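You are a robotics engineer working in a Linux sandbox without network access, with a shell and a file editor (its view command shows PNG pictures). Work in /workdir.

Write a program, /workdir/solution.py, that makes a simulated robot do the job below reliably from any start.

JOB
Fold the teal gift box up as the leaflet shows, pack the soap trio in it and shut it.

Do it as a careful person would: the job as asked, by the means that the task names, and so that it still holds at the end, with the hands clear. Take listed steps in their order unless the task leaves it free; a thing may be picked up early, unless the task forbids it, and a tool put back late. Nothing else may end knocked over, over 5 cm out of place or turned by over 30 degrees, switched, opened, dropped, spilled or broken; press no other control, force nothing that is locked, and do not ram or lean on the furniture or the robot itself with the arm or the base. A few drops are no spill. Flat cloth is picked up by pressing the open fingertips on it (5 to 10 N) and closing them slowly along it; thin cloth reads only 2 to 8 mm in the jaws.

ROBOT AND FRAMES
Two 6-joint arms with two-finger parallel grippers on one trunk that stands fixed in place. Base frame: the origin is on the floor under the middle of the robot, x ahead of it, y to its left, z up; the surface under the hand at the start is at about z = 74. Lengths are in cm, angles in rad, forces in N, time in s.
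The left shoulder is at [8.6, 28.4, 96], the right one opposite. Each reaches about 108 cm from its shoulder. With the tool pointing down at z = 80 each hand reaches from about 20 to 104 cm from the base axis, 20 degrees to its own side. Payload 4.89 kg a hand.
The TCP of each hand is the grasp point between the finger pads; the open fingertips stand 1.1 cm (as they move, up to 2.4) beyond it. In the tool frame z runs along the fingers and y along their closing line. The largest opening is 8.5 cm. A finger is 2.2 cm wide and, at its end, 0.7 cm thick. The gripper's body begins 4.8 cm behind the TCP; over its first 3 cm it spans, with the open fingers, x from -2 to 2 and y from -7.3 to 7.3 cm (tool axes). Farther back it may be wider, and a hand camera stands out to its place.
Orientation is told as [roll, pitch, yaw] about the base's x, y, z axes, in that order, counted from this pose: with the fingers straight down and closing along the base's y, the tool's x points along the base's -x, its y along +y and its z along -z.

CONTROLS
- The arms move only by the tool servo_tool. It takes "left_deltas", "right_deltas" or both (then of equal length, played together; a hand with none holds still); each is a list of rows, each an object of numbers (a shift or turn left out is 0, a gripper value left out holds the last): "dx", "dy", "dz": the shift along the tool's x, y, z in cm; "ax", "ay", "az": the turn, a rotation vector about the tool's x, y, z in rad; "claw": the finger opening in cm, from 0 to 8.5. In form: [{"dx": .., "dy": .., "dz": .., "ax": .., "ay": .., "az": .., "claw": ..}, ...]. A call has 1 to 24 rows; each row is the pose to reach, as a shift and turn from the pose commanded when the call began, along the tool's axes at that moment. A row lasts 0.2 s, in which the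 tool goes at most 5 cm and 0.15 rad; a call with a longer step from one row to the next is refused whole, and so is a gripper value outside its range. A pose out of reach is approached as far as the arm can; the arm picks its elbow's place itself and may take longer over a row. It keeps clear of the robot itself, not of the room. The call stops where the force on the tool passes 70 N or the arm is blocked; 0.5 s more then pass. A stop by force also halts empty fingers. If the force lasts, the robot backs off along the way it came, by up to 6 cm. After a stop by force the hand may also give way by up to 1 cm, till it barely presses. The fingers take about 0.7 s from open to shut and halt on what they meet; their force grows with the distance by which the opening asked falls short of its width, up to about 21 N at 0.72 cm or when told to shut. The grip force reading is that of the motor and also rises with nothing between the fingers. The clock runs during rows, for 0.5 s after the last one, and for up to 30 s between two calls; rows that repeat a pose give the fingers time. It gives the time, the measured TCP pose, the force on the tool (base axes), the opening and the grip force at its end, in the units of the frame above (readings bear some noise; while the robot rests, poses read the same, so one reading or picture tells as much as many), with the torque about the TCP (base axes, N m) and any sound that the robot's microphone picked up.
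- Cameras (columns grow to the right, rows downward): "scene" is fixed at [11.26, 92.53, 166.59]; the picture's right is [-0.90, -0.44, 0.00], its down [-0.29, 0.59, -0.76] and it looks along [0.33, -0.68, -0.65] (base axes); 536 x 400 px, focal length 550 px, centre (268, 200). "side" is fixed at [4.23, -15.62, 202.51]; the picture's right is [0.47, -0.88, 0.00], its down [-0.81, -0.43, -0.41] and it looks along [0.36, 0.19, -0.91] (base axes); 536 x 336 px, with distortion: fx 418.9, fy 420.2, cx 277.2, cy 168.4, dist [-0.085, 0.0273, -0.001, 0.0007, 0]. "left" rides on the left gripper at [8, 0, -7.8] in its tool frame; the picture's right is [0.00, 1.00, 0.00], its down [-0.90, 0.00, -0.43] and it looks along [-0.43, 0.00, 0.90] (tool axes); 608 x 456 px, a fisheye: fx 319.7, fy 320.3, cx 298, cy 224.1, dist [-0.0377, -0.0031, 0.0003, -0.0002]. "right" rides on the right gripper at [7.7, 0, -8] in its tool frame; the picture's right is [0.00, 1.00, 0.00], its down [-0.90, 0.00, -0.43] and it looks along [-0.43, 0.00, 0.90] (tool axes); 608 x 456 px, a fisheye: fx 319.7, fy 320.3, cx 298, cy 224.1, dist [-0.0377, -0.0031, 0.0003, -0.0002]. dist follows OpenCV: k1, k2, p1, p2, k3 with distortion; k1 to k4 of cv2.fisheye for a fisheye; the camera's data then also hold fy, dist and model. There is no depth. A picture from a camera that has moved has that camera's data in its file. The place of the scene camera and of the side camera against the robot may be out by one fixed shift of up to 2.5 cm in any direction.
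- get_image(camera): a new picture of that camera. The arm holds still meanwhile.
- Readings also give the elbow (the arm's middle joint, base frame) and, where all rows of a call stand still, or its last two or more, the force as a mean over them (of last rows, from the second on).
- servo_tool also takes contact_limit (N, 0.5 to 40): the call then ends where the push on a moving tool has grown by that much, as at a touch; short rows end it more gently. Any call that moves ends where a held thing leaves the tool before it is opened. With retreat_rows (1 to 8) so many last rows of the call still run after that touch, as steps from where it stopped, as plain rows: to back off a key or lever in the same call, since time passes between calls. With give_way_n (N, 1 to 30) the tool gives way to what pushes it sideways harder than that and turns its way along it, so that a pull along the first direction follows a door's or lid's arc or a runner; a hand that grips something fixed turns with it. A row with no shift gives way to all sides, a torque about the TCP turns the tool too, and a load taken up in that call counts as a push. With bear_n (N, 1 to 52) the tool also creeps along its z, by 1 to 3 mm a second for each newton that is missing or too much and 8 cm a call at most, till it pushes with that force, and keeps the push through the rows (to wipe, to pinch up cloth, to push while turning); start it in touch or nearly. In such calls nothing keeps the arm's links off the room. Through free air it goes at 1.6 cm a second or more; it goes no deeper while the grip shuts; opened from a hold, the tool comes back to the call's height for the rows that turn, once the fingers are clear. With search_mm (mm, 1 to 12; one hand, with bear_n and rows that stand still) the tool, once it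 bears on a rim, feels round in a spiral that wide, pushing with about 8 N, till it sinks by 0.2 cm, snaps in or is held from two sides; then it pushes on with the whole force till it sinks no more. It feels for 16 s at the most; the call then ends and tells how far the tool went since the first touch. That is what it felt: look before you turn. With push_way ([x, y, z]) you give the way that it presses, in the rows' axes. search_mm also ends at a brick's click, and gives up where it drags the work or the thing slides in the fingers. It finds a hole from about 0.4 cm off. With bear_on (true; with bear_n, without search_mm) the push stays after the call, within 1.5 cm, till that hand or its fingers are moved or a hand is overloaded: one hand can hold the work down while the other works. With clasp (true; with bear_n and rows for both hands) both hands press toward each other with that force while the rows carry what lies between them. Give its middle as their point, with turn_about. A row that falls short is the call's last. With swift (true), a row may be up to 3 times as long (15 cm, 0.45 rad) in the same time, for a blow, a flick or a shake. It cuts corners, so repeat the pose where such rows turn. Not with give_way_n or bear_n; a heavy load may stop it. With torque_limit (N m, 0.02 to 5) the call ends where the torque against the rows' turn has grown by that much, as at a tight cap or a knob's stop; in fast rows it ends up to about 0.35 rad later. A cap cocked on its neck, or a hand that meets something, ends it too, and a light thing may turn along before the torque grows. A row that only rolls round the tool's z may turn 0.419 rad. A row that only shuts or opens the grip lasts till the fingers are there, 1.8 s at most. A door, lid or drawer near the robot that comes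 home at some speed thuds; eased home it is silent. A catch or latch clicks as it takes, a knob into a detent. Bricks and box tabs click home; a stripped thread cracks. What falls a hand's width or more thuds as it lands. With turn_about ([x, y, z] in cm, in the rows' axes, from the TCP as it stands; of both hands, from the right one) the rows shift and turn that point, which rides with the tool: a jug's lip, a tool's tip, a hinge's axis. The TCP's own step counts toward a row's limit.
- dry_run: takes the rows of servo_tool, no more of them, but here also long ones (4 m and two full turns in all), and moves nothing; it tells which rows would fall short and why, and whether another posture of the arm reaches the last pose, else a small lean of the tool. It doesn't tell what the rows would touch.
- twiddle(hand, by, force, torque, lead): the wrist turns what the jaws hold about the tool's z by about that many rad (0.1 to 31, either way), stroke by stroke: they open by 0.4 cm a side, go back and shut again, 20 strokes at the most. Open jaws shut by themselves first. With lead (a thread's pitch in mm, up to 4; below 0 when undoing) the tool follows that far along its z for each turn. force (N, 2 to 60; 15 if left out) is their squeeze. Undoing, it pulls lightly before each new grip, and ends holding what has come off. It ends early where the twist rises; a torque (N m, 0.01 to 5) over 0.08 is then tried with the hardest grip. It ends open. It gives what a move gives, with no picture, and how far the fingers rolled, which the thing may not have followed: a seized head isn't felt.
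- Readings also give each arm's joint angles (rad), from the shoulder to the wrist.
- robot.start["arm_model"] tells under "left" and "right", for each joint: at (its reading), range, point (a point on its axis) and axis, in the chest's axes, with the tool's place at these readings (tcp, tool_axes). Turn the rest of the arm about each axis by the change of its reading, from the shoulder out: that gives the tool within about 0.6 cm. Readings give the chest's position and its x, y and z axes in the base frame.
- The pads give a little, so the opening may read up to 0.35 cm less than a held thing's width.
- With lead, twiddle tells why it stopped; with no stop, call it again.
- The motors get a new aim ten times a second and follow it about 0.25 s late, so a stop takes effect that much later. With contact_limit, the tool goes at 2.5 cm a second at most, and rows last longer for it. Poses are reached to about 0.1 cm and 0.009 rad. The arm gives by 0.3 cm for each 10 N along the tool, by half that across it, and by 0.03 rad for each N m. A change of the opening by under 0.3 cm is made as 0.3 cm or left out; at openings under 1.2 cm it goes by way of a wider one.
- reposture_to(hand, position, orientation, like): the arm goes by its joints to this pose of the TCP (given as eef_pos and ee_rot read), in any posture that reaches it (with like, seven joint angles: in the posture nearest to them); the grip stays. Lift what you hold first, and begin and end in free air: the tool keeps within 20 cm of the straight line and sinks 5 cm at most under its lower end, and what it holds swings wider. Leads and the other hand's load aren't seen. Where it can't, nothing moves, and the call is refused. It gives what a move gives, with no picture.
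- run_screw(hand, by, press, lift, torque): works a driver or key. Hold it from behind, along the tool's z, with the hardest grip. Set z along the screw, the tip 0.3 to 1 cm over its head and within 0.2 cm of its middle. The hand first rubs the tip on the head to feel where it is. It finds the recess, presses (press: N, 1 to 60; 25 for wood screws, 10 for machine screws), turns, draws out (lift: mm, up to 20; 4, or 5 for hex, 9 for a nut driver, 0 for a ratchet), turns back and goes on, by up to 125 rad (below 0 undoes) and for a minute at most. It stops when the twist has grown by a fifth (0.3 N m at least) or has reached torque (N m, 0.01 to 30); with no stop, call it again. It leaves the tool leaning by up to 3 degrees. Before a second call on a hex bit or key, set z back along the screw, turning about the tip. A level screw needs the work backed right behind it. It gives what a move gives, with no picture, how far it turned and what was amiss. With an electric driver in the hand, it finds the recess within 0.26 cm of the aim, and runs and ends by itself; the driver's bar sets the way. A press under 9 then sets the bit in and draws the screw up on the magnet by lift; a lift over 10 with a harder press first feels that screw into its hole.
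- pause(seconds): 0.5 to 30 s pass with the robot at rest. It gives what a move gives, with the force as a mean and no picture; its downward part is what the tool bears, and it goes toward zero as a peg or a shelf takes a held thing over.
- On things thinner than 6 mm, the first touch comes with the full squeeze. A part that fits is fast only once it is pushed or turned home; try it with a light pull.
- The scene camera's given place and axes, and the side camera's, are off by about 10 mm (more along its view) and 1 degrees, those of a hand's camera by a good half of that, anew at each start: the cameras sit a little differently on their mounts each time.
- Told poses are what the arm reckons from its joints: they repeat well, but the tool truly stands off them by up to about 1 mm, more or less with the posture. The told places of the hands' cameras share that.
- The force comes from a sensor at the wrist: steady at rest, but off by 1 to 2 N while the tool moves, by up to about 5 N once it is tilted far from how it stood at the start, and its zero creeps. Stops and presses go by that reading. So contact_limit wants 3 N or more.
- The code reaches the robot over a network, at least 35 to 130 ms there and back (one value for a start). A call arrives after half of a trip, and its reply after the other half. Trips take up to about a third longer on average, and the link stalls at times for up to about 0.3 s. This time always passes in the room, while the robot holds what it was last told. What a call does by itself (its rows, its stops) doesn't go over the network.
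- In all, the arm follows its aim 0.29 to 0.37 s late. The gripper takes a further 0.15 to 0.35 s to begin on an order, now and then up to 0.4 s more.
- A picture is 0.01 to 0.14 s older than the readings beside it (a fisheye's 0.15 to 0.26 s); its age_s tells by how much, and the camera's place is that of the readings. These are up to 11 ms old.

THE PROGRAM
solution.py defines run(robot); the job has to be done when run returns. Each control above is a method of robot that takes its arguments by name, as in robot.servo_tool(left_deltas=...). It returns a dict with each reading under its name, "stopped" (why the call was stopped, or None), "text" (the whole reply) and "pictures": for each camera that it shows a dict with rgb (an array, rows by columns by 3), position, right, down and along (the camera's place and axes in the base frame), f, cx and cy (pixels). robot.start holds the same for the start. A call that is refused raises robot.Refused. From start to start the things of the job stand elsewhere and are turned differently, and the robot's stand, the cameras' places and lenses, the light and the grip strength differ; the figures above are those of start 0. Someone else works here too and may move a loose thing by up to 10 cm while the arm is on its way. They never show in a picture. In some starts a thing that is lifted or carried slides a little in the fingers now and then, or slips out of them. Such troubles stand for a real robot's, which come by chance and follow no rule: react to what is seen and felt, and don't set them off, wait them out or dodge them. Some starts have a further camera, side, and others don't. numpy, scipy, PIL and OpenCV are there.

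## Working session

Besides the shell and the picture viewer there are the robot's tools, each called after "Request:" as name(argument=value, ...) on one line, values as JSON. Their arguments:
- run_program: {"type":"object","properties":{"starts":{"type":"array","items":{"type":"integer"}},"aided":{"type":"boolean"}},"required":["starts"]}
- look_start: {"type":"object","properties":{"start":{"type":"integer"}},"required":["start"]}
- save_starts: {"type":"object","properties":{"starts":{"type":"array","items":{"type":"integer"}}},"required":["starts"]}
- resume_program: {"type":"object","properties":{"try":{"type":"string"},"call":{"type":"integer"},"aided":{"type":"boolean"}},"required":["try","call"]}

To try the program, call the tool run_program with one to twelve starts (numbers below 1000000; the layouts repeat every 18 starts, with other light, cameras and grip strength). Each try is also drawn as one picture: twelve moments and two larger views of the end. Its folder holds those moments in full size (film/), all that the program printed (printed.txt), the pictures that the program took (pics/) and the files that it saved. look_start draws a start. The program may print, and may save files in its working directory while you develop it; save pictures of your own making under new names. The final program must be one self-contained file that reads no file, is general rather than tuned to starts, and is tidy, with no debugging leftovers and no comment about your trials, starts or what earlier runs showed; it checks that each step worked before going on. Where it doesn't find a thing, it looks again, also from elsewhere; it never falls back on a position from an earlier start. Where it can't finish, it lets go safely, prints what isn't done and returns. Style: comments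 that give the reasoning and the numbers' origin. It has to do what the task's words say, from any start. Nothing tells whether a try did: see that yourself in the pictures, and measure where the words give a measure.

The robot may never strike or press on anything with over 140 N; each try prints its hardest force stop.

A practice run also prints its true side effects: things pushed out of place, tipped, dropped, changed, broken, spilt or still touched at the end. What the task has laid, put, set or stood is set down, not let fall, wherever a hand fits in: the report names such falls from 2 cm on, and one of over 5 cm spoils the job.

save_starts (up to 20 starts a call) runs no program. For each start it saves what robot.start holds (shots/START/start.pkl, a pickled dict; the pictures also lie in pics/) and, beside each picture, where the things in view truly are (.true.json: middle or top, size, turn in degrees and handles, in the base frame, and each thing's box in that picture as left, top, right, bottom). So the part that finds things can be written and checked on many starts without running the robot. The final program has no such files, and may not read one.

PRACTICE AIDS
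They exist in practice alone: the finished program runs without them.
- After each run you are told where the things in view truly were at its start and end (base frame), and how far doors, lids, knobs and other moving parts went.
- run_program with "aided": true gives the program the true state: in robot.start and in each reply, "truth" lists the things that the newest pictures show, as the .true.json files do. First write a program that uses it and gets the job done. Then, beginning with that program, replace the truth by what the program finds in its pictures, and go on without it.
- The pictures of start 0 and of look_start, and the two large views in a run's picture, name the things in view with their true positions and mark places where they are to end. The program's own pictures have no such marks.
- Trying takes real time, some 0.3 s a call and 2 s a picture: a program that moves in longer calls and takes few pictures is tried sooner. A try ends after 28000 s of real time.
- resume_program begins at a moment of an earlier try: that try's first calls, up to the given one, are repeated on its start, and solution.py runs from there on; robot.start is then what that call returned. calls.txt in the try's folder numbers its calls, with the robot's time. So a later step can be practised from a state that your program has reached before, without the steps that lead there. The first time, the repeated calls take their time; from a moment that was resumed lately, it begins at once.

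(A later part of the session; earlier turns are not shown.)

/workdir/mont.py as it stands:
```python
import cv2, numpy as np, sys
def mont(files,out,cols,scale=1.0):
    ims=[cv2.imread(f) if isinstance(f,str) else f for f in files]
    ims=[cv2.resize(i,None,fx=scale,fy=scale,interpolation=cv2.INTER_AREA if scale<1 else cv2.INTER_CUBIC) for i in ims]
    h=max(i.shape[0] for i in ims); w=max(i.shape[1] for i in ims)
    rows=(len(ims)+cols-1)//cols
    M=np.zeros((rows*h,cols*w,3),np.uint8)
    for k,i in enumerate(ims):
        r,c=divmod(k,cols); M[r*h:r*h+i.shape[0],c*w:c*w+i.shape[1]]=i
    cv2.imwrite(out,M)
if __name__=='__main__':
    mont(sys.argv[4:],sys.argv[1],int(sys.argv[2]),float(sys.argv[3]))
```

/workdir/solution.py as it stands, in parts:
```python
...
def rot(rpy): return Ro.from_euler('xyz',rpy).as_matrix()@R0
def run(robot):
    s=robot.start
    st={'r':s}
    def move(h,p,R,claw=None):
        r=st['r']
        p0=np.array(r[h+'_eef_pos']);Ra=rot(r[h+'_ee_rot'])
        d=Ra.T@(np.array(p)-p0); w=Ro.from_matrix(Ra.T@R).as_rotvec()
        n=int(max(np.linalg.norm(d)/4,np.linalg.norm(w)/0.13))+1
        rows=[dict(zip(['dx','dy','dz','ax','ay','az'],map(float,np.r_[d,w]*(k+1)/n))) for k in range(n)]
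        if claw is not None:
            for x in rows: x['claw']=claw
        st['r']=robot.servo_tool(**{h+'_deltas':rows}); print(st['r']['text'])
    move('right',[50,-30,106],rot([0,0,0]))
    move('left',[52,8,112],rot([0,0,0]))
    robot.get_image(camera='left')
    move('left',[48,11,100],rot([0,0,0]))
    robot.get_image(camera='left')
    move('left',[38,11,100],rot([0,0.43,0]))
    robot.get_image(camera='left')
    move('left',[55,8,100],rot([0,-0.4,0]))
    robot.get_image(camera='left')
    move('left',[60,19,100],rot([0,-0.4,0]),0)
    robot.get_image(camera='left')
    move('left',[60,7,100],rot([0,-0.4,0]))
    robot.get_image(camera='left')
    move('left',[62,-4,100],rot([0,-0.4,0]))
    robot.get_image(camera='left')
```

Request:
run_program(starts=[0], aided=true)

```text
start 0: the program ran to its end; ended at 15 s after 15 calls; force stops 0; side effects: none; picture: runs/002_start0/film.png
truly, at the start (base frame, cm): teal gift box middle [36.2, 11.1, 74.1], turned -74.0 degrees; soap trio middle [38.7, -21.2, 75.4], turned 115.0 degrees; teal gift box inside top [36.6, 11.2, 74.3], turned -74.0 degrees; teal gift box right inner wall middle [41.0, -6.2, 74.1], turned to 0.0 degrees (shut 90.0, open 0.0); teal gift box left lid wing middle [49.5, 25.3, 74.1], turned to 0.0 degrees (shut 90.0, open 0.0); teal gift box right wall top middle [40.2, -3.4, 74.1], turned to 0.0 degrees (shut 90.0, open 0.0); teal gift box tuck flap middle [59.6, 17.6, 74.1], turned to -0.0 degrees (shut 90.0, open 0.0); teal gift box right outer wall middle [39.4, -0.5, 74.1], turned to -0.0 degrees (shut 90.0, open 0.0); teal gift box right back ear middle [47.2, 2.2, 74.1], turned to 0.0 degrees (shut 90.0, open 0.0); leaflet middle [76.9, 11.1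, 87.3], turned -79.0 degrees; teal gift box left back ear middle [41.0, 24.3, 74.1], turned to 0.0 degrees (shut 90.0, open 0.0); teal gift box lid middle [52.1, 15.5, 74.1], turned to -0.0 degrees (shut 90.0, open 0.0); teal gift box right lid wing middle [54.9, 5.8, 74.1], turned to 0.0 degrees (shut 90.0, open 0.0); teal gift box right front ear middle [31.4, -2.1, 74.1], turned to -0.0 degrees (shut 90.0, open 0.0)
truly, at the end (base frame, cm): teal gift box middle [36.2, 11.1, 74.1], turned -74.0 degrees; soap trio middle [38.7, -21.2, 75.4], turned 115.0 degrees; teal gift box inside top [36.6, 11.2, 74.3], turned -74.0 degrees; leaflet middle [76.9, 11.1, 87.3], turned -79.0 degrees; teal gift box right lid wing middle [54.9, 5.8, 74.1], turned to 0.0 degrees (shut 90.0, open 0.0); teal gift box right back ear middle [47.2, 2.2, 74.1], turned to 0.0 degrees (shut 90.0, open 0.0); teal gift box right inner wall middle [41.0, -6.2, 74.1], turned to 0.0 degrees (shut 90.0, open 0.0); teal gift box tuck flap middle [59.6, 17.6, 74.1], turned to -0.0 degrees (shut 90.0, open 0.0); teal gift box right wall top middle [40.2, -3.4, 74.1], turned to 0.0 degrees (shut 90.0, open 0.0); teal gift box lid middle [52.1, 15.5, 74.1], turned to -0.0 degrees (shut 90.0, open 0.0); teal gift box right outer wall middle [39.4, -0.5, 74.1], turned to -0.0 degrees (shut 90.0, open 0.0); teal gift box back wall middle [44.2, 13.3, 74.1], turned to -0.0 degrees (shut 90.0, open 0.0); teal gift box right front ear middle [31.4, -2.1, 74.1], turned to -0.0 degrees (shut 90.0, open 0.0); teal gift box left lid wing middle [49.5, 25.3, 74.1], turned to 0.0 degrees (shut 90.0, open 0.0); teal gift box left back ear middle [41.0, 24.3, 74.1], turned to 0.0 degrees (shut 90.0, open 0.0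); teal gift box front wall middle [28.2, 8.9, 74.1], turned to 0.0 degrees (shut 90.0, open 0.0)
truly, parts that move: teal gift box right inner wall turns from 90 (shut) to 0 (open) degrees: 0 at the start, 0 to 0 on the way, 0 at the end; teal gift box left lid wing turns from 90 (shut) to 0 (open) degrees: 0 at the start, 0 to 0 on the way, 0 at the end; teal gift box right wall top turns from 90 (shut) to 0 (open) degrees: 0 at the start, 0 to 0 on the way, 0 at the end; teal gift box tuck flap turns from 90 (shut) to 0 (open) degrees: -0 at the start, -0 to -0 on the way, -0 at the end; teal gift box right outer wall turns from 90 (shut) to 0 (open) degrees: -0 at the start, -0 to -0 on the way, -0 at the end; teal gift box right back ear turns from 90 (shut) to 0 (open) degrees: 0 at the start, 0 to 0 on the way, 0 at the end; teal gift box left back ear turns from 90 (shut) to 0 (open) degrees: 0 at the start, 0 to 0 on the way, 0 at the end; teal gift box lid turns from 90 (shut) to 0 (open) degrees: -0 at the start, -0 to -0 on the way, -0 at the end
13, 0.0, 1.888, 1.775, 1.569, -0.03]
right_elbow: [1.2, -41.18, 138.2]
left joints allow a turn about the tool's z of: [3.491, -2.618]
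chest position: [-0.01, -0.01, 96.01]
chest axes: [[1.0, 0.0, 0.0], [0.0, 1.0, 0.0], [0.0, 0.0, 1.0]]
clock: 11.2
left_eef_pos: [60.04, 19.03, 100.05]
left_ee_rot: [-0.002, -0.405, -0.002]
left_contact_force: [0.0, 2.6, -0.7]
left_moment: [-0.34, -0.04, -0.14]
left_width: 0.0
left_grip_force: 15.8
left_joint angles: [0.204, 0.122, 0.0, 1.977, 2.496, 1.648, 0.187]
left_elbow: [10.91, 40.3, 138.21]
right_eef_pos: [50.0, -29.91, 106.05]
right_ee_rot: [0.002, 0.0, 0.0]
right_contact_force: [0.0, 0.3, 0.0]
right_moment: [-0.04, 0.0, 0.02]
right_width: 8.53
right_grip_force: 0.1
right_joint angles: [-0.031, -0.112, 0.0, 1.888, 1.775, 1.569, -0.03]
right_elbow: [1.28, -41.19, 138.21]
left joints allow a turn about the tool's z of: [3.142, -2.793]
chest position: [-0.01, -0.01, 96.01]
chest axes: [[1.0, 0.0, 0.0], [0.0, 1.0, 0.0], [0.0, 0.0, 1.0]]
clock: 12.9
left_eef_pos: [59.99, 6.97, 99.93]
left_ee_rot: [0.002, -0.395, 0.0]
left_contact_force: [0.0, 2.3, -1.3]
left_moment: [-0.31, -0.06, -0.13]
left_width: 0.0
left_grip_force: 16.4
left_joint angles: [0.428, 0.265, 0.0, 1.791, 2.417, 1.731, 0.398]
left_elbow: [15.91, 36.7, 137.0]
right_eef_pos: [49.99, -29.94, 106.05]
right_ee_rot: [0.0, 0.0, 0.0]
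right_contact_force: [0.0, 0.2, 0.1]
right_moment: [-0.03, 0.0, 0.01]
right_width: 8.53
right_grip_force: 0.1
right_joint angles: [-0.031, -0.113, 0.0, 1.888, 1.775, 1.571, -0.03]
right_elbow: [1.2, -41.2, 138.22]
left joints allow a turn about the tool's z of: [3.316, -2.618]
chest position: [-0.01, -0.02, 96.01]
chest axes: [[1.0, -0.0001, 0.0], [0.0001, 1.0, 0.0001], [0.0, -0.0001, 1.0]]
clock: 14.6
left_eef_pos: [61.99, -3.99, 100.01]
left_ee_rot: [-0.002, -0.403, 0.004]
left_contact_force: [0.3, 2.0, -0.2]
left_moment: [-0.28, 0.05, -0.11]
left_width: 0.0
left_grip_force: 16.2
left_joint angles: [0.574, 0.45, 0.0, 1.522, 2.318, 1.785, 0.539]
left_elbow: [21.21, 31.42, 134.31]
right_eef_pos: [49.99, -29.95, 106.05]
right_ee_rot: [0.002, 0.0, -0.002]
right_contact_force: [0.1, 0.1, 0.4]
right_moment: [-0.01, 0.02, 0.01]
right_width: 8.53
right_grip_force: 0.1
right_joint angles: [-0.031, -0.113, 0.0, 1.888, 1.775, 1.569, -0.031]
right_elbow: [1.2, -41.2, 138.22]
left joints allow a turn about the tool's z of: [3.491, -2.443]
chest position: [-0.01, -0.01, 96.01]
chest axes: [[1.0, -0.0001, 0.0], [0.0001, 1.0, 0.0], [0.0, 0.0, 1.0]]
```

```bash
cd /workdir; ls -R runs/002_start0 | head -70; cat runs/002_start0/calls.txt; python3 - <<'E'
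import cv2,glob
from mont import mont
fs=sorted(glob.glob('runs/002_start0/pics/*left.png'))
print(fs)
ims=[cv2.rotate(cv2.imread(f),cv2.ROTATE_180) for f in fs[-6:]]
mont(ims,'v/a.png',3,1.0)
E
```

```text
runs/002_start0:
calls.txt
film
film.png
pics
printed.txt
solution.py

runs/002_start0/film:
00_0s.png
01_0s.png
02_6s.png
03_6s.png
04_6s.png
05_6s.png
06_11s.png
07_11s.png
08_11s.png
09_11s.png
10_15s.png
11_15s.png

runs/002_start0/pics:
000_left.json
000_left.png
000_right.json
000_right.png
000_scene.json
000_scene.png
000_side.json
000_side.png
003_left.json
003_left.png
006_left.json
006_left.png
008_left.json
008_left.png
010_left.json
010_left.png
013_left.json
013_left.png
015_left.json
015_left.png
017_left.json
017_left.png
1 1.1 s servo_tool
2 3.9 s servo_tool
3 4.0 s get_image
4 5.6 s servo_tool
5 5.7 s get_image
6 7.3 s servo_tool
7 7.4 s get_image
8 9.6 s servo_tool
9 9.7 s get_image
10 11.2 s servo_tool
11 11.3 s get_image
12 12.9 s servo_tool
13 13.0 s get_image
14 14.6 s servo_tool
15 14.7 s get_image
['runs/002_start0/pics/000_left.png', 'runs/002_start0/pics/003_left.png', 'runs/002_start0/pics/006_left.png', 'runs/002_start0/pics/008_left.png', 'runs/002_start0/pics/010_left.png', 'runs/002_start0/pics/013_left.png', 'runs/002_start0/pics/015_left.png', 'runs/002_start0/pics/017_left.png']
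```

View /workdir/v/a.png

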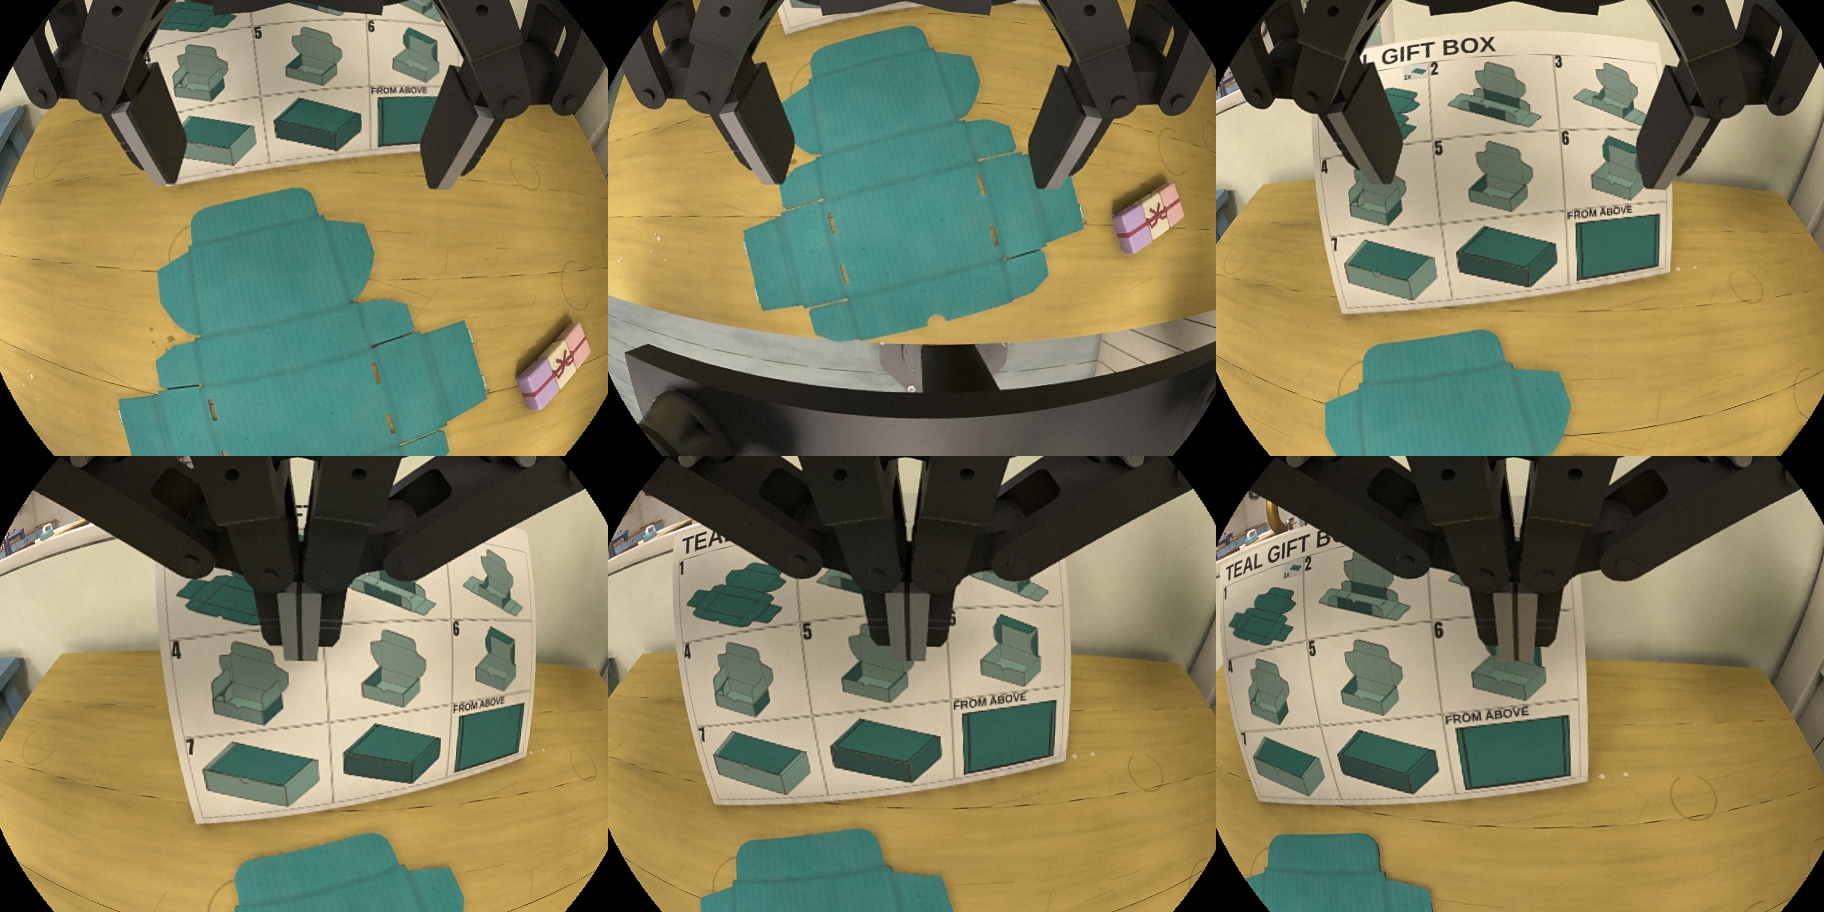

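```bash
cd /workdir; python3 - <<'E'
s=open('solution.py').read()
s=s[:s.index("    move('right',[50,-30")].replace("; print(st['r']['text'])","")
s+='''
    move('right',[50,-30,106],rot([0,0,0]))
    move('left',[55,10,112],rot([0,-0.6,0.19]))
    robot.get_image(camera='left')
    move('left',[62,18,107],rot([0,-0.7,0.19]))
    robot.get_image(camera='left')
    move('left',[65,4,107],rot([0,-0.7,0.19]))
    robot.get_image(camera='left')
    move('left',[62,16,100],rot([0,-0.7,0.19]))
    robot.get_image(camera='left')
    move('left',[64,3,100],rot([0,-0.7,0.19]))
    robot.get_image(camera='left')
    move('left',[42,12,100],rot([0,0.43,0.28]))
    robot.get_image(camera='left')
    move('left',[38,0,85],rot([0,0.43,0.28]))
    robot.get_image(camera='left')
    move('left',[52,14,87],rot([0,0.43,0.28]))
    robot.get_image(camera='left')
    move('left',[32,22,85],rot([0,0.43,0.28]))
    robot.get_image(camera='left')
    move('left',[50,12,90],rot([0,0,0]))
    move('right',[50,-10,95],rot([0,-1.0,1.57]))
    robot.get_image(camera='right')
    move('left',[50,12,90],rot([0,0,1.57]),0)
    robot.get_image(camera='right')
    move('left',[50,12,90],rot([0,0,1.57]),8.5)
    robot.pause(seconds=1)
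    robot.get_image(camera='right')
'''
open('solution.py','w').write(s)
E
```

```text
(no output)
```

Request:
run_program(starts=[0], aided=true)

```text
start 0: the program ran to its end; ended at 32 s after 27 calls; force stops 0; side effects: none; picture: runs/003_start0/film.png
truly, at the start (base frame, cm): teal gift box middle [36.2, 11.1, 74.1], turned -74.0 degrees; soap trio middle [38.7, -21.2, 75.4], turned 115.0 degrees; teal gift box inside top [36.6, 11.2, 74.3], turned -74.0 degrees; teal gift box right inner wall middle [41.0, -6.2, 74.1], turned to 0.0 degrees (shut 90.0, open 0.0); teal gift box left lid wing middle [49.5, 25.3, 74.1], turned to 0.0 degrees (shut 90.0, open 0.0); teal gift box right wall top middle [40.2, -3.4, 74.1], turned to 0.0 degrees (shut 90.0, open 0.0); teal gift box tuck flap middle [59.6, 17.6, 74.1], turned to -0.0 degrees (shut 90.0, open 0.0); teal gift box right outer wall middle [39.4, -0.5, 74.1], turned to -0.0 degrees (shut 90.0, open 0.0); teal gift box right back ear middle [47.2, 2.2, 74.1], turned to 0.0 degrees (shut 90.0, open 0.0); leaflet middle [76.9, 11.1, 87.3], turned -79.0 degrees; teal gift box left back ear middle [41.0, 24.3, 74.1], turned to 0.0 degrees (shut 90.0, open 0.0); teal gift box lid middle [52.1, 15.5, 74.1], turned to -0.0 degrees (shut 90.0, open 0.0); teal gift box right lid wing middle [54.9, 5.8, 74.1], turned to 0.0 degrees (shut 90.0, open 0.0); teal gift box right front ear middle [31.4, -2.1, 74.1], turned to -0.0 degrees (shut 90.0, open 0.0)
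truly, at the end (base frame, cm): teal gift box middle [36.2, 11.1, 74.1], turned -74.0 degrees; soap trio middle [38.7, -21.2, 75.4], turned 115.0 degrees; teal gift box inside top [36.6, 11.2, 74.3], turned -74.0 degrees; teal gift box lid middle [52.1, 15.5, 74.1], turned to -0.0 degrees (shut 90.0, open 0.0); teal gift box back wall middle [44.2, 13.3, 74.1], turned to -0.0 degrees (shut 90.0, open 0.0); teal gift box right lid wing middle [54.9, 5.8, 74.1], turned to 0.0 degrees (shut 90.0, open 0.0); teal gift box right back ear middle [47.2, 2.2, 74.1], turned to 0.0 degrees (shut 90.0, open 0.0); teal gift box tuck flap middle [59.6, 17.6, 74.1], turned to -0.0 degrees (shut 90.0, open 0.0); teal gift box left lid wing middle [49.5, 25.3, 74.1], turned to 0.0 degrees (shut 90.0, open 0.0); teal gift box left back ear middle [41.0, 24.3, 74.1], turned to 0.0 degrees (shut 90.0, open 0.0); teal gift box right outer wall middle [39.4, -0.5, 74.1], turned to -0.0 degrees (shut 90.0, open 0.0); teal gift box right inner wall middle [41.0, -6.2, 74.1], turned to 0.0 degrees (shut 90.0, open 0.0); teal gift box right wall top middle [40.2, -3.4, 74.1], turned to 0.0 degrees (shut 90.0, open 0.0); teal gift box left outer wall middle [33.0, 22.6, 74.1], turned to -0.0 degrees (shut 90.0, open 0.0); teal gift box front wall middle [28.2, 8.9, 74.1], turned to 0.0 degrees (shut 90.0, open 0.0); leaflet middle [76.9, 11.1, 87.3], turned -79.0 degrees
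truly, parts that move: teal gift box right inner wall turns from 90 (shut) to 0 (open) degrees: 0 at the start, 0 to 0 on the way, 0 at the end; teal gift box left lid wing turns from 90 (shut) to 0 (open) degrees: 0 at the start, 0 to 0 on the way, 0 at the end; teal gift box right wall top turns from 90 (shut) to 0 (open) degrees: 0 at the start, 0 to 0 on the way, 0 at the end; teal gift box tuck flap turns from 90 (shut) to 0 (open) degrees: -0 at the start, -0 to -0 on the way, -0 at the end; teal gift box right outer wall turns from 90 (shut) to 0 (open) degrees: -0 at the start, -0 to -0 on the way, -0 at the end; teal gift box right back ear turns from 90 (shut) to 0 (open) degrees: 0 at the start, 0 to 0 on the way, 0 at the end; teal gift box left back ear turns from 90 (shut) to 0 (open) degrees: 0 at the start, 0 to 0 on the way, 0 at the end; teal gift box lid turns from 90 (shut) to 0 (open) degrees: -0 at the start, -0 to -0 on the way, -0 at the end
```

```bash
cd /workdir; python3 - <<'E'
import cv2,glob
from mont import mont
fs=sorted(glob.glob('runs/003_start0/pics/*left.png'))[1:]
print(fs)
ims=[cv2.rotate(cv2.imread(f),cv2.ROTATE_180) for f in fs]
mont([i[130:,60:550] for i in ims[1:5]],'v/a.png',2,1.8)
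fr=sorted(glob.glob('runs/003_start0/pics/*right.png'))[1:]
mont(ims[6:]+[cv2.rotate(cv2.imread(f),cv2.ROTATE_180) for f in fr],'v/b.png',3,1.0)
E
```

```text
['runs/003_start0/pics/003_left.png', 'runs/003_start0/pics/006_left.png', 'runs/003_start0/pics/008_left.png', 'runs/003_start0/pics/010_left.png', 'runs/003_start0/pics/013_left.png', 'runs/003_start0/pics/015_left.png', 'runs/003_start0/pics/017_left.png', 'runs/003_start0/pics/020_left.png', 'runs/003_start0/pics/022_left.png']
```

View /workdir/v/a.png

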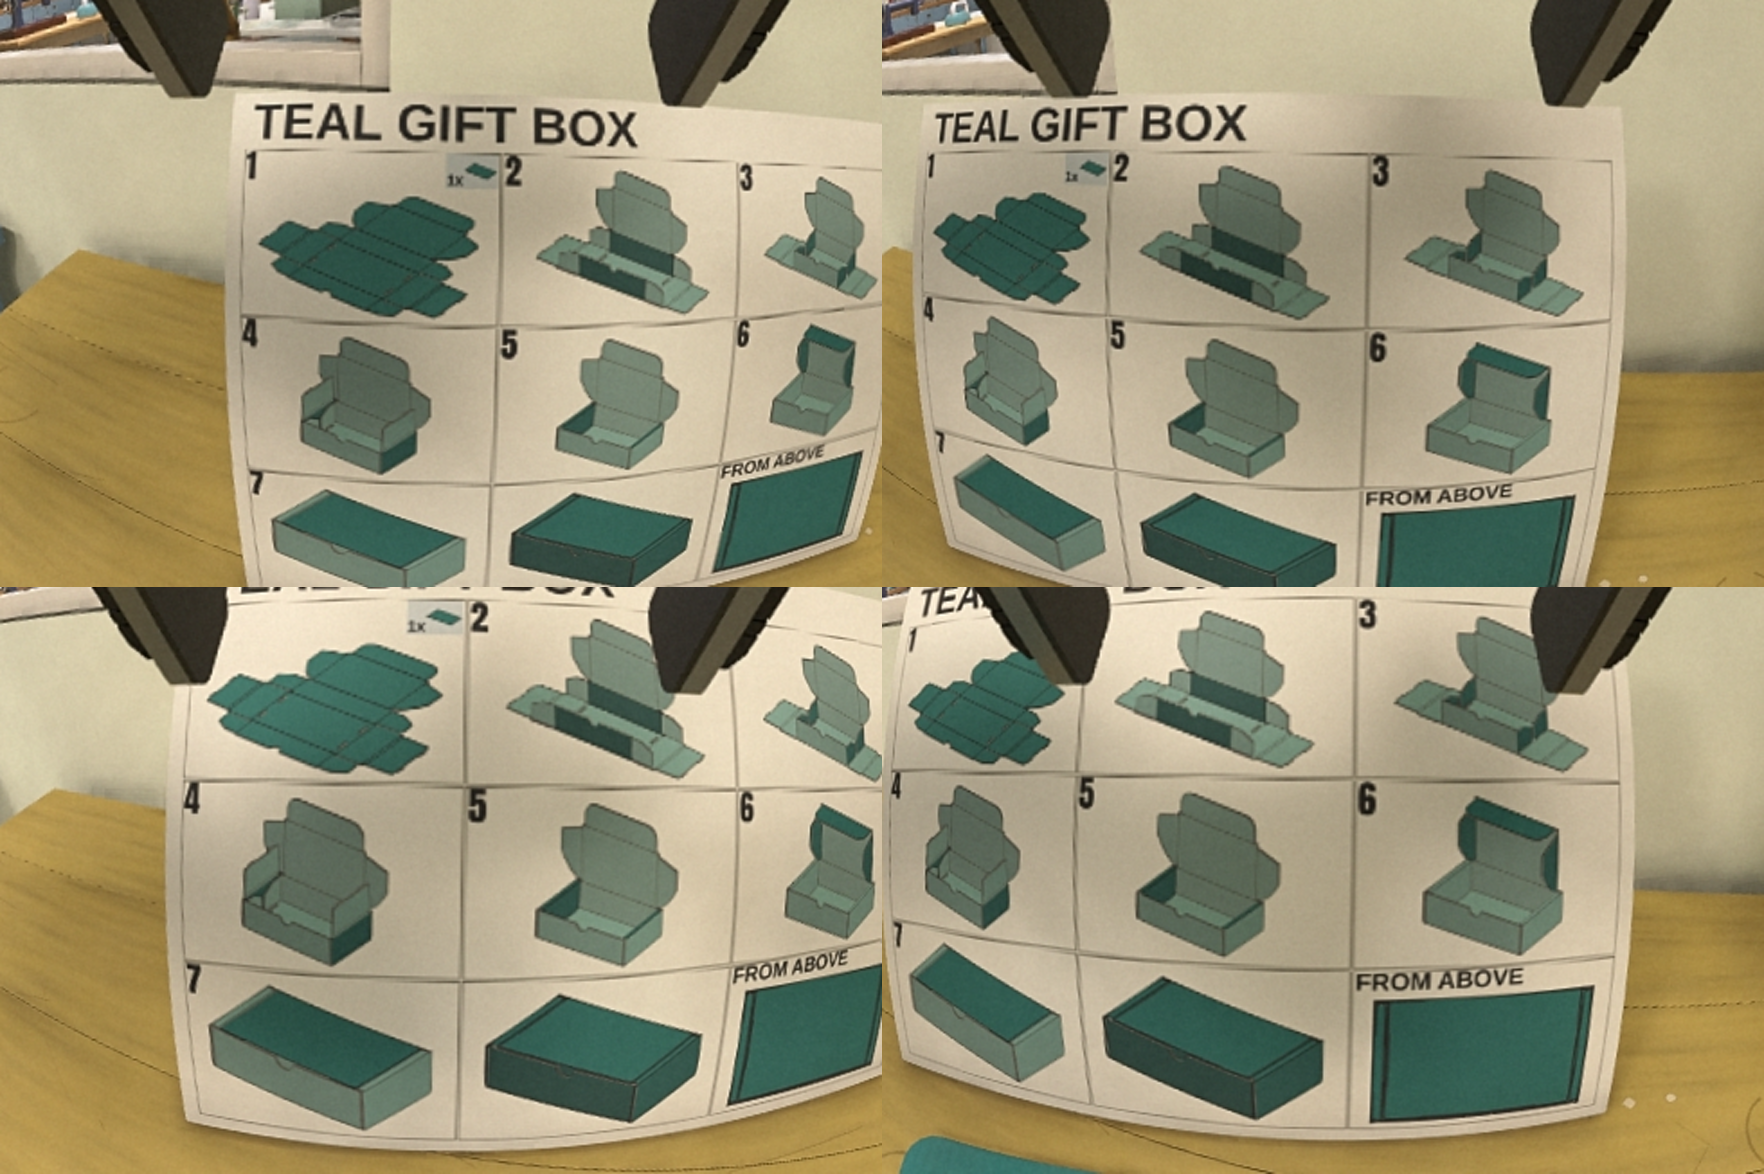

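View /workdir/v/b.png

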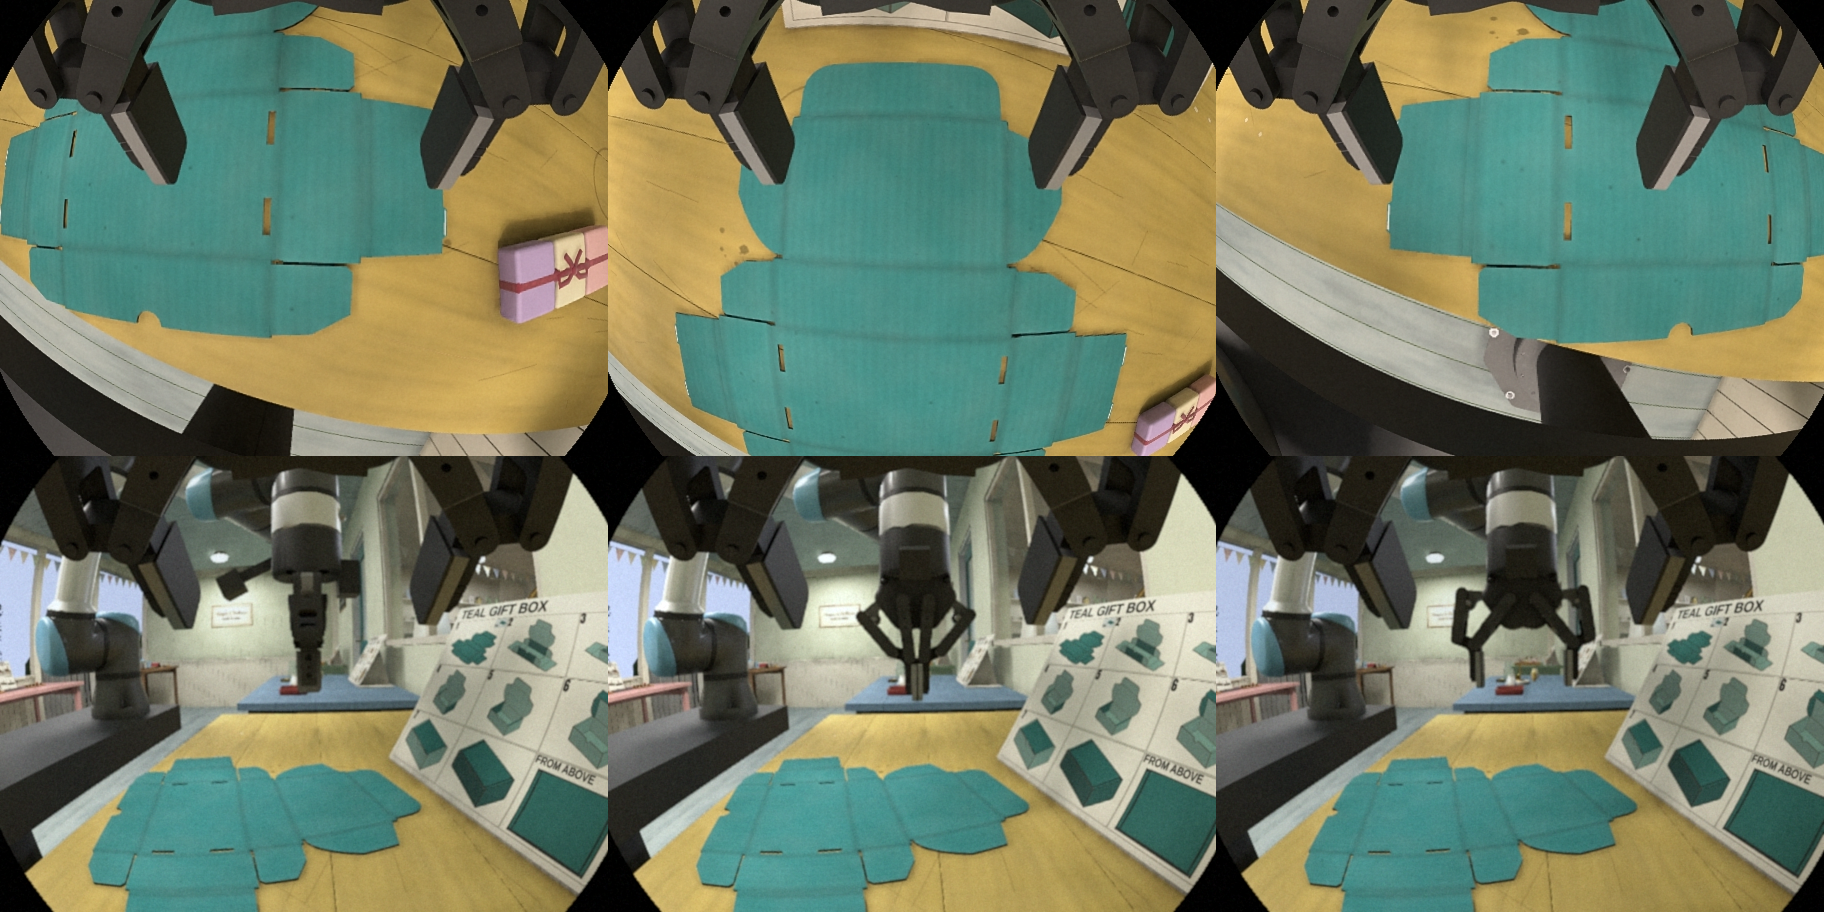

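```bash
cd /workdir; pip list 2>/dev/null | head -40; which gcc g++ cc; tail -25 runs/002_start0/printed.txt | cut -c1-200; cat > lib.py <<'E'
import math
import numpy as np
from scipy.spatial.transform import Rotation as Ro
R0=np.diag([-1.,1,-1])
HANDS=('left','right')
def rot(rpy): return Ro.from_euler('xyz',rpy).as_matrix()@R0
def A(*a): return np.array(a,float)
def unit(v): v=np.array(v,float); return v/np.linalg.norm(v)
def rv(axis,deg): return Ro.from_rotvec(unit(axis)*math.radians(deg)).as_matrix()
def frame(z,y):
    z=unit(z); y=np.array(y,float); y=unit(y-z*(y@z)); return np.column_stack([np.cross(y,z),y,z])
def framex(z,x):
    z=unit(z); x=np.array(x,float); x=unit(x-z*(x@z)); return np.column_stack([x,np.cross(z,x),z])
SHORT={'front wall':'F','back wall':'B','left front ear':'LFe','right front ear':'RFe','left back ear':'LBe','right back ear':'RBe',
 'left outer wall':'Lo','left wall top':'Lt','left inner wall':'Li','right outer wall':'Ro','right wall top':'Rt','right inner wall':'Ri',
 'lid':'lid','left lid wing':'Lw','right lid wing':'Rw','tuck flap':'tuck'}
class Rig:
    def __init__(s,robot):
        s.robot=robot; s.r=robot.start; s.n=0
        s.p={h:A(*s.r[h+'_eef_pos']) for h in HANDS}
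        s.R={h:rot(s.r[h+'_ee_rot']) for h in HANDS}
        s.claw={h:float(min(8.5,s.r[h+'_width'])) for h in HANDS}
        s.O=A(0,0,0); s.M=np.eye(3); s.T={}
        if 'truth' in s.r: s.take_truth(s.r)
    def take_truth(s,r):
        tr=r['truth']; tr=tr['things'] if isinstance(tr,dict) else tr
        s.new={t['name'].replace('teal gift box ',''):t for t in tr}
        s.T.update(s.new)
    def true_frame(s):
        b=s.T['teal gift box']; c=A(*b['centre']); a=math.radians(b['yaw'])
        loc={'front wall':(0,-5.65),'back wall':(0,5.65),'left outer wall':(-9.32,0),'right outer wall':(9.32,0),'teal gift box':(0,0)}
        P=[];Q=[]
        for k,v in loc.items():
            if k in s.new: P.append(v); Q.append(s.new[k].get('pivot',s.new[k]['centre'])[:2])
        if 'back wall' in s.new and abs(s.new['back wall']['now'])<1 and 'tuck flap' in s.new and abs(s.new.get('lid',{'now':9})['now'])<1:
            P.append((0,21.92)); Q.append(s.new['tuck flap']['pivot'][:2])
        P=np.array(P);Q=np.array(Q)
        if len(P)>=3:
            p=P-P.mean(0);q=Q-Q.mean(0)
            a=math.atan2((p[:,0]*q[:,1]-p[:,1]*q[:,0]).sum(),(p*q).sum())
        s.M=rv((0,0,1),math.degrees(a))
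        o=Q.mean(0)-s.M[:2,:2]@P.mean(0) if len(P) else c[:2]
        s.O=A(o[0],o[1],74.0)
    def look(s,tag='',cams=('side',)):
        N={}
        for c in cams:
            r=s.robot.get_image(camera=c); s.n+=1
            if 'truth' in r: s.take_truth(r); N.update(s.new)
        s.new=N
        b=N.get('teal gift box')
        print(f'[{s.n}] LOOK {tag}:',(b['centre'],b['yaw'],b['tilt']) if b else None,' '.join(f"{v}={N[k]['now']:.0f}" for k,v in SHORT.items() if k in N))
        return r
    def meas(s,h): return s.M.T@(A(*s.r[h+'_eef_pos'])-s.O), s.M.T@rot(s.r[h+'_ee_rot'])
    def cmd(s,h): return s.M.T@(s.p[h]-s.O), s.M.T@s.R[h]
    def force(s,h): return s.M.T@A(*s.r[h+'_contact_force'])
    def show(s,tag='',hands=HANDS):
        o=f'[{s.n}] {tag}'
        for h in hands:
            p,R=s.meas(h); c,Rc=s.cmd(h)
            o+=f" | {h[0]} p={p.round(2)} e={(p-c).round(2)} er={np.linalg.norm(Ro.from_matrix(R@Rc.T).as_rotvec()):.3f} F={s.force(h).round(1)} w={s.r[h+'_width']}"
        extra=[l for l in s.r['text'].split('\n') if not l.startswith(('clock','left','right','chest'))]
        print(o,s.r['stopped'] or '',extra or '')
    def sync(s,h):
        s.p[h]=A(*s.r[h+'_eef_pos']); s.R[h]=rot(s.r[h+'_ee_rot'])
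    def play(s,tracks,**kw):
        n=max(len(t) for t in tracks.values())
        for i in range(0,n,24):
            args={};last={}
            for h,t in tracks.items():
                rows=[]
                for k in range(i,min(n,i+24)):
                    p,R,c=t[min(k,len(t)-1)]
                    p=s.O+s.M@p; R=s.M@R
                    d=s.R[h].T@(p-s.p[h]); w=Ro.from_matrix(s.R[h].T@R).as_rotvec()
                    row=dict(zip(('dx','dy','dz','ax','ay','az'),map(float,np.r_[d,w])))
                    if c is not None: row['claw']=float(c); s.claw[h]=c
                    rows.append(row)
                args[h+'_deltas']=rows; last[h]=(p,R)
            s.r=s.robot.servo_tool(**args,**kw); s.n+=1
            for h in tracks: s.p[h],s.R[h]=last[h]
            if s.r['stopped'] or 'bear_n' in kw:
                for h in tracks: s.sync(h)
            if s.r['stopped']: return False
        return True
    def path(s,h,ways,step=3.0,turn=0.12):
        p0,Ra=s.cmd(h); out=[]
        for w in ways:
            p=A(*w[0]); R=w[1] if len(w)>1 and w[1] is not None else Ra; c=w[2] if len(w)>2 else None
            dv=Ro.from_matrix(R@Ra.T).as_rotvec()
            n=max(1,math.ceil(max(np.linalg.norm(p-p0)/step,np.linalg.norm(dv)/turn)-1e-6))
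            for k in range(1,n+1): out.append((p0+(p-p0)*k/n,Ro.from_rotvec(dv*k/n).as_matrix()@Ra,c))
            p0,Ra=p,R
        return out
    def go(s,h,*ways,step=3.0,turn=0.12,**kw):
        return s.play({h:s.path(h,ways,step,turn)},**kw)
    def go2(s,L,Rr,step=3.0,turn=0.12,**kw):
        return s.play({'left':s.path('left',L,step,turn),'right':s.path('right',Rr,step,turn)},**kw)
    def wait(s,t=0.5):
        s.r=s.robot.pause(seconds=t); s.n+=1
E
cat > e1.py <<'E'
def run(robot):
    g=Rig(robot); print(type(robot.start['truth'])); g.true_frame(); print(g.O,g.M)
    D=frame((0,0,-1),(-1,0,0))
    g.go2([((-3,0,15),D,0)],[((23,0,15),D,0)]); g.show('above')
    g.go2([((-3,0,4),D,0)],[((23,0,4),D,0)]); g.show('low')
    for z in (3,2.8,2.7,2.6,2.5,2.4,2.3,2.2,2.1,2.0):
        g.go2([((-3,0,z+.3),D,0)],[((23,0,z),D,0)],step=.5); g.show('z%.1f'%z)
        if g.force('right')[2]>6: break
    g.go('right',((23,0,z+.45),D)); g.show('up')
    for u in np.arange(22.2,21.0,-0.1):
        g.go('right',((u,0,z+.45),D),step=.3); g.show('u%.1f'%u)
        if g.force('right')[0]>2.5: break
    g.look('touch')
    for k in range(1,8):
        g.go('right',((u-0.02*k,0,z+.45+.2*k),D),step=.3); g.show('lift')
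    g.look('lift')
E
cat > mk.sh <<'E'
#!/bin/bash
cd /workdir; cat lib.py "$@" > solution.py; python3 -m py_compile solution.py
E
chmod +x mk.sh; ./mk.sh e1.py
```

```text
right_joint angles: [-0.031, -0.113, 0.0, 1.888, 1.775, 1.571, -0.03]
right_elbow: [1.2, -41.2, 138.22]
left joints allow a turn about the tool's z of: [3.316, -2.618]
chest position: [-0.01, -0.02, 96.01]
chest axes: [[1.0, -0.0001, 0.0], [0.0001, 1.0, 0.0001], [0.0, -0.0001, 1.0]]
clock: 14.6
left_eef_pos: [61.99, -3.99, 100.01]
left_ee_rot: [-0.002, -0.403, 0.004]
left_contact_force: [0.3, 2.0, -0.2]
left_moment: [-0.28, 0.05, -0.11]
left_width: 0.0
left_grip_force: 16.2
left_joint angles: [0.574, 0.45, 0.0, 1.522, 2.318, 1.785, 0.539]
left_elbow: [21.21, 31.42, 134.31]
right_eef_pos: [49.99, -29.95, 106.05]
right_ee_rot: [0.002, 0.0, -0.002]
right_contact_force: [0.1, 0.1, 0.4]
right_moment: [-0.01, 0.02, 0.01]
right_width: 8.53
right_grip_force: 0.1
right_joint angles: [-0.031, -0.113, 0.0, 1.888, 1.775, 1.569, -0.031]
right_elbow: [1.2, -41.2, 138.22]
left joints allow a turn about the tool's z of: [3.491, -2.443]
chest position: [-0.01, -0.01, 96.01]
chest axes: [[1.0, -0.0001, 0.0], [0.0001, 1.0, 0.0], [0.0, 0.0, 1.0]]which: no gcc in (/usr/local/sbin:/usr/local/bin:/usr/sbin:/usr/bin:/sbin:/bin)
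which: no g++ in (/usr/local/sbin:/usr/local/bin:/usr/sbin:/usr/bin:/sbin:/bin)
which: no cc in (/usr/local/sbin:/usr/local/bin:/usr/sbin:/usr/bin:/sbin:/bin)
```

Request:
run_program(starts=[4], aided=true)

```text
start 4: the program ran to its end; ended at 32 s after 34 calls; force stops 0; side effects: soap box is still touched; picture: runs/004_start4/film.png
truly, at the start (base frame, cm): teal gift box middle [37.4, 13.7, 74.1], turned -102.0 degrees; soap trio middle [40.7, -26.1, 75.4], turned 121.0 degrees; teal gift box inside top [37.8, 13.6, 74.3], turned -102.0 degrees; teal gift box left lid wing middle [55.8, 20.1, 74.1], turned to 0.0 degrees (shut 90.0, open 0.0); teal gift box left back ear middle [47.8, 23.2, 74.1], turned to 0.0 degrees (shut 90.0, open 0.0); teal gift box right lid wing middle [51.5, 0.3, 74.1], turned to 0.0 degrees (shut 90.0, open 0.0); teal gift box tuck flap middle [61.1, 8.6, 74.1], turned to -0.0 degrees (shut 90.0, open 0.0); teal gift box lid middle [53.5, 10.2, 74.1], turned to -0.0 degrees (shut 90.0, open 0.0); teal gift box left inner wall middle [41.2, 31.2, 74.1], turned to 0.0 degrees (shut 90.0, open 0.0); teal gift box left wall top middle [40.6, 28.3, 74.1], turned to 0.0 degrees (shut 90.0, open 0.0); teal gift box right back ear middle [43.0, 0.8, 74.1], turned to 0.0 degrees (shut 90.0, open 0.0); teal gift box left outer wall middle [40.0, 25.4, 74.1], turned to -0.0 degrees (shut 90.0, open 0.0); teal gift box back wall middle [45.6, 11.9, 74.1], turned to -0.0 degrees (shut 90.0, open 0.0); teal gift box right inner wall middle [33.7, -3.8, 74.1], turned to 0.0 degrees (shut 90.0, open 0.0); teal gift box right wall top middle [34.3, -1.0, 74.1], turned to 0.0 degrees (shut 90.0, open 0.0); leaflet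 middle [86.0, 3.6, 87.3], turned -92.0 degrees
truly, at the end (base frame, cm): teal gift box middle [37.4, 13.7, 74.1], turned -102.0 degrees; soap trio middle [40.7, -26.1, 75.4], turned 121.0 degrees; teal gift box inside top [37.8, 13.6, 74.3], turned -102.0 degrees; teal gift box right inner wall middle [33.7, -3.8, 74.1], turned to -0.0 degrees (shut 90.0, open 0.0); teal gift box right wall top middle [34.3, -1.0, 74.1], turned to -0.0 degrees (shut 90.0, open 0.0); teal gift box front wall middle [29.4, 15.4, 74.1], turned to 0.0 degrees (shut 90.0, open 0.0); teal gift box back wall middle [45.6, 11.9, 74.1], turned to 0.0 degrees (shut 90.0, open 0.0); teal gift box left outer wall middle [40.0, 25.4, 74.1], turned to 0.0 degrees (shut 90.0, open 0.0); teal gift box right outer wall middle [34.9, 2.0, 74.1], turned to 0.0 degrees (shut 90.0, open 0.0); teal gift box left back ear middle [47.8, 23.2, 74.1], turned to 0.0 degrees (shut 90.0, open 0.0); teal gift box left front ear middle [31.9, 26.6, 74.1], turned to 0.0 degrees (shut 90.0, open 0.0); teal gift box left wall top middle [40.6, 28.3, 74.1], turned to -0.0 degrees (shut 90.0, open 0.0); teal gift box right front ear middle [27.1, 4.2, 74.2], turned to 0.0 degrees (shut 90.0, open 0.0); teal gift box right back ear middle [43.0, 0.8, 74.1], turned to 0.0 degrees (shut 90.0, open 0.0); teal gift box left inner wall middle [41.2, 31.2, 74.1], turned to -0.0 degrees (shut 90.0, open 0.0); teal gift box lid middle [53.5, 10.2, 74.1], turned to -0.0 degrees (shut 90.0, open 0.0)
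truly, parts that move: teal gift box left lid wing turns from 90 (shut) to 0 (open) degrees: 0 at the start, 0 to 0 on the way, 0 at the end; teal gift box left back ear turns from 90 (shut) to 0 (open) degrees: 0 at the start, 0 to 0 on the way, 0 at the end; teal gift box right lid wing turns from 90 (shut) to 0 (open) degrees: 0 at the start, 0 to 0 on the way, 0 at the end; teal gift box tuck flap turns from 90 (shut) to 0 (open) degrees: -0 at the start, -0 to -0 on the way, -0 at the end; teal gift box lid turns from 90 (shut) to 0 (open) degrees: -0 at the start, -0 to -0 on the way, -0 at the end; teal gift box left inner wall turns from 90 (shut) to 0 (open) degrees: 0 at the start, 0 to 0 on the way, -0 at the end; teal gift box left wall top turns from 90 (shut) to 0 (open) degrees: 0 at the start, 0 to 0 on the way, -0 at the end; teal gift box right back ear turns from 90 (shut) to 0 (open) degrees: 0 at the start, 0 to 0 on the way, 0 at the end
0 | r p=[21.58  0.03  2.5 ] e=[-0.02  0.03  0.05] er=0.002 F=[ 0.6  0.  -0.4] w=0.0  
[21] u21.5 | l p=[-3.03  0.01  2.68] e=[-0.03  0.01  0.38] er=0.005 F=[-0.5 -2.6 12. ] w=0.0 | r p=[ 2.15e+01 -2.00e-02  2.51e+00] e=[-0.   -0.02  0.06] er=0.003 F=[ 0.5 -0.1  0. ] w=0.0  
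[22] u21.4 | l p=[-3.03  0.02  2.68] e=[-0.03  0.02  0.38] er=0.005 F=[-0.5 -2.5 11.5] w=0.0 | r p=[21.34 -0.05  2.49] e=[-0.06 -0.05  0.04] er=0.003 F=[ 0.1  0.1 -0.1] w=0.0  
[23] u21.3 | l p=[-3.03  0.02  2.68] e=[-0.03  0.02  0.38] er=0.005 F=[-0.4 -2.6 12.1] w=0.0 | r p=[21.27  0.03  2.54] e=[-0.03  0.03  0.09] er=0.003 F=[ 0.8 -0.2 -0.1] w=0.0  
[24] u21.2 | l p=[-3.03  0.02  2.68] e=[-0.03  0.02  0.38] er=0.005 F=[ 0.  -2.5 11.9] w=0.0 | r p=[ 2.113e+01 -1.000e-02  2.420e+00] e=[-0.07 -0.01 -0.03] er=0.003 F=[ 0.5 -0.2 -0.3] w=0.0  
[25] u21.1 | l p=[-3.03  0.02  2.68] e=[-0.03  0.02  0.38] er=0.005 F=[-0.2 -3.  12.3] w=0.0 | r p=[21.08  0.04  2.44] e=[-0.02  0.04 -0.01] er=0.003 F=[ 0.5  0.3 -0.3] w=0.0  
[26] LOOK touch: ([37.4, 13.7, 74.1], -102.0, 0) F=0 B=0 LFe=0 RFe=0 LBe=0 RBe=0 Lo=0 Lt=-0 Li=-0 Ro=0 Rt=-0 Ri=-0 lid=-0
[27] lift | l p=[-3.03  0.02  2.68] e=[-0.03  0.02  0.38] er=0.005 F=[-0.6 -3.1 11.9] w=0.0 | r p=[2.107e+01 1.000e-02 2.630e+00] e=[-0.01  0.01 -0.02] er=0.003 F=[ 0.3  0.1 -0.5] w=0.0  
[28] lift | l p=[-3.03  0.02  2.68] e=[-0.03  0.02  0.38] er=0.005 F=[-0.5 -2.8 11.7] w=0.0 | r p=[21.07  0.    2.84] e=[ 0.01  0.   -0.01] er=0.003 F=[ 0.1  0.1 -0.6] w=0.0  
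[29] lift | l p=[-3.03  0.02  2.68] e=[-0.03  0.02  0.38] er=0.005 F=[-0.5 -2.8 11.9] w=0.0 | r p=[20.99  0.08  3.05] e=[-0.05  0.08  0.  ] er=0.003 F=[ 0.2 -0.2 -0.5] w=0.0  
[30] lift | l p=[-3.03  0.02  2.68] e=[-0.03  0.02  0.38] er=0.005 F=[-0.4 -2.4 11.4] w=0.0 | r p=[20.98  0.06  3.27] e=[-0.04  0.06  0.02] er=0.002 F=[ 0.1 -0.1 -0.2] w=0.0  
[31] lift | l p=[-3.03  0.02  2.68] e=[-0.03  0.02  0.38] er=0.005 F=[-0.7 -2.5 11.5] w=0.0 | r p=[20.92 -0.06  3.46] e=[-0.08 -0.06  0.01] er=0.003 F=[ 0.3 -0.1 -0.4] w=0.0  
[32] lift | l p=[-3.03  0.02  2.68] e=[-0.03  0.02  0.38] er=0.005 F=[-0.8 -2.8 12.1] w=0.0 | r p=[20.97 -0.06  3.66] e=[-0.01 -0.06  0.01] er=0.003 F=[ 0.1 -0.1 -0.6] w=0.0  
[33] lift | l p=[-3.03  0.02  2.68] e=[-0.03  0.02  0.38] er=0.005 F=[-0.2 -2.5 12. ] w=0.0 | r p=[ 2.089e+01 -1.000e-02  3.850e+00] e=[-0.07 -0.01  0.  ] er=0.003 F=[ 0.1 -0.1 -0.6] w=0.0  
[34] LOOK lift: ([37.4, 13.7, 74.1], -102.0, 0) F=0 B=0 LFe=0 RFe=0 LBe=0 RBe=0 Lo=0 Lt=-0 Li=-0 Ro=0 Rt=-0 Ri=-0 lid=-0
```

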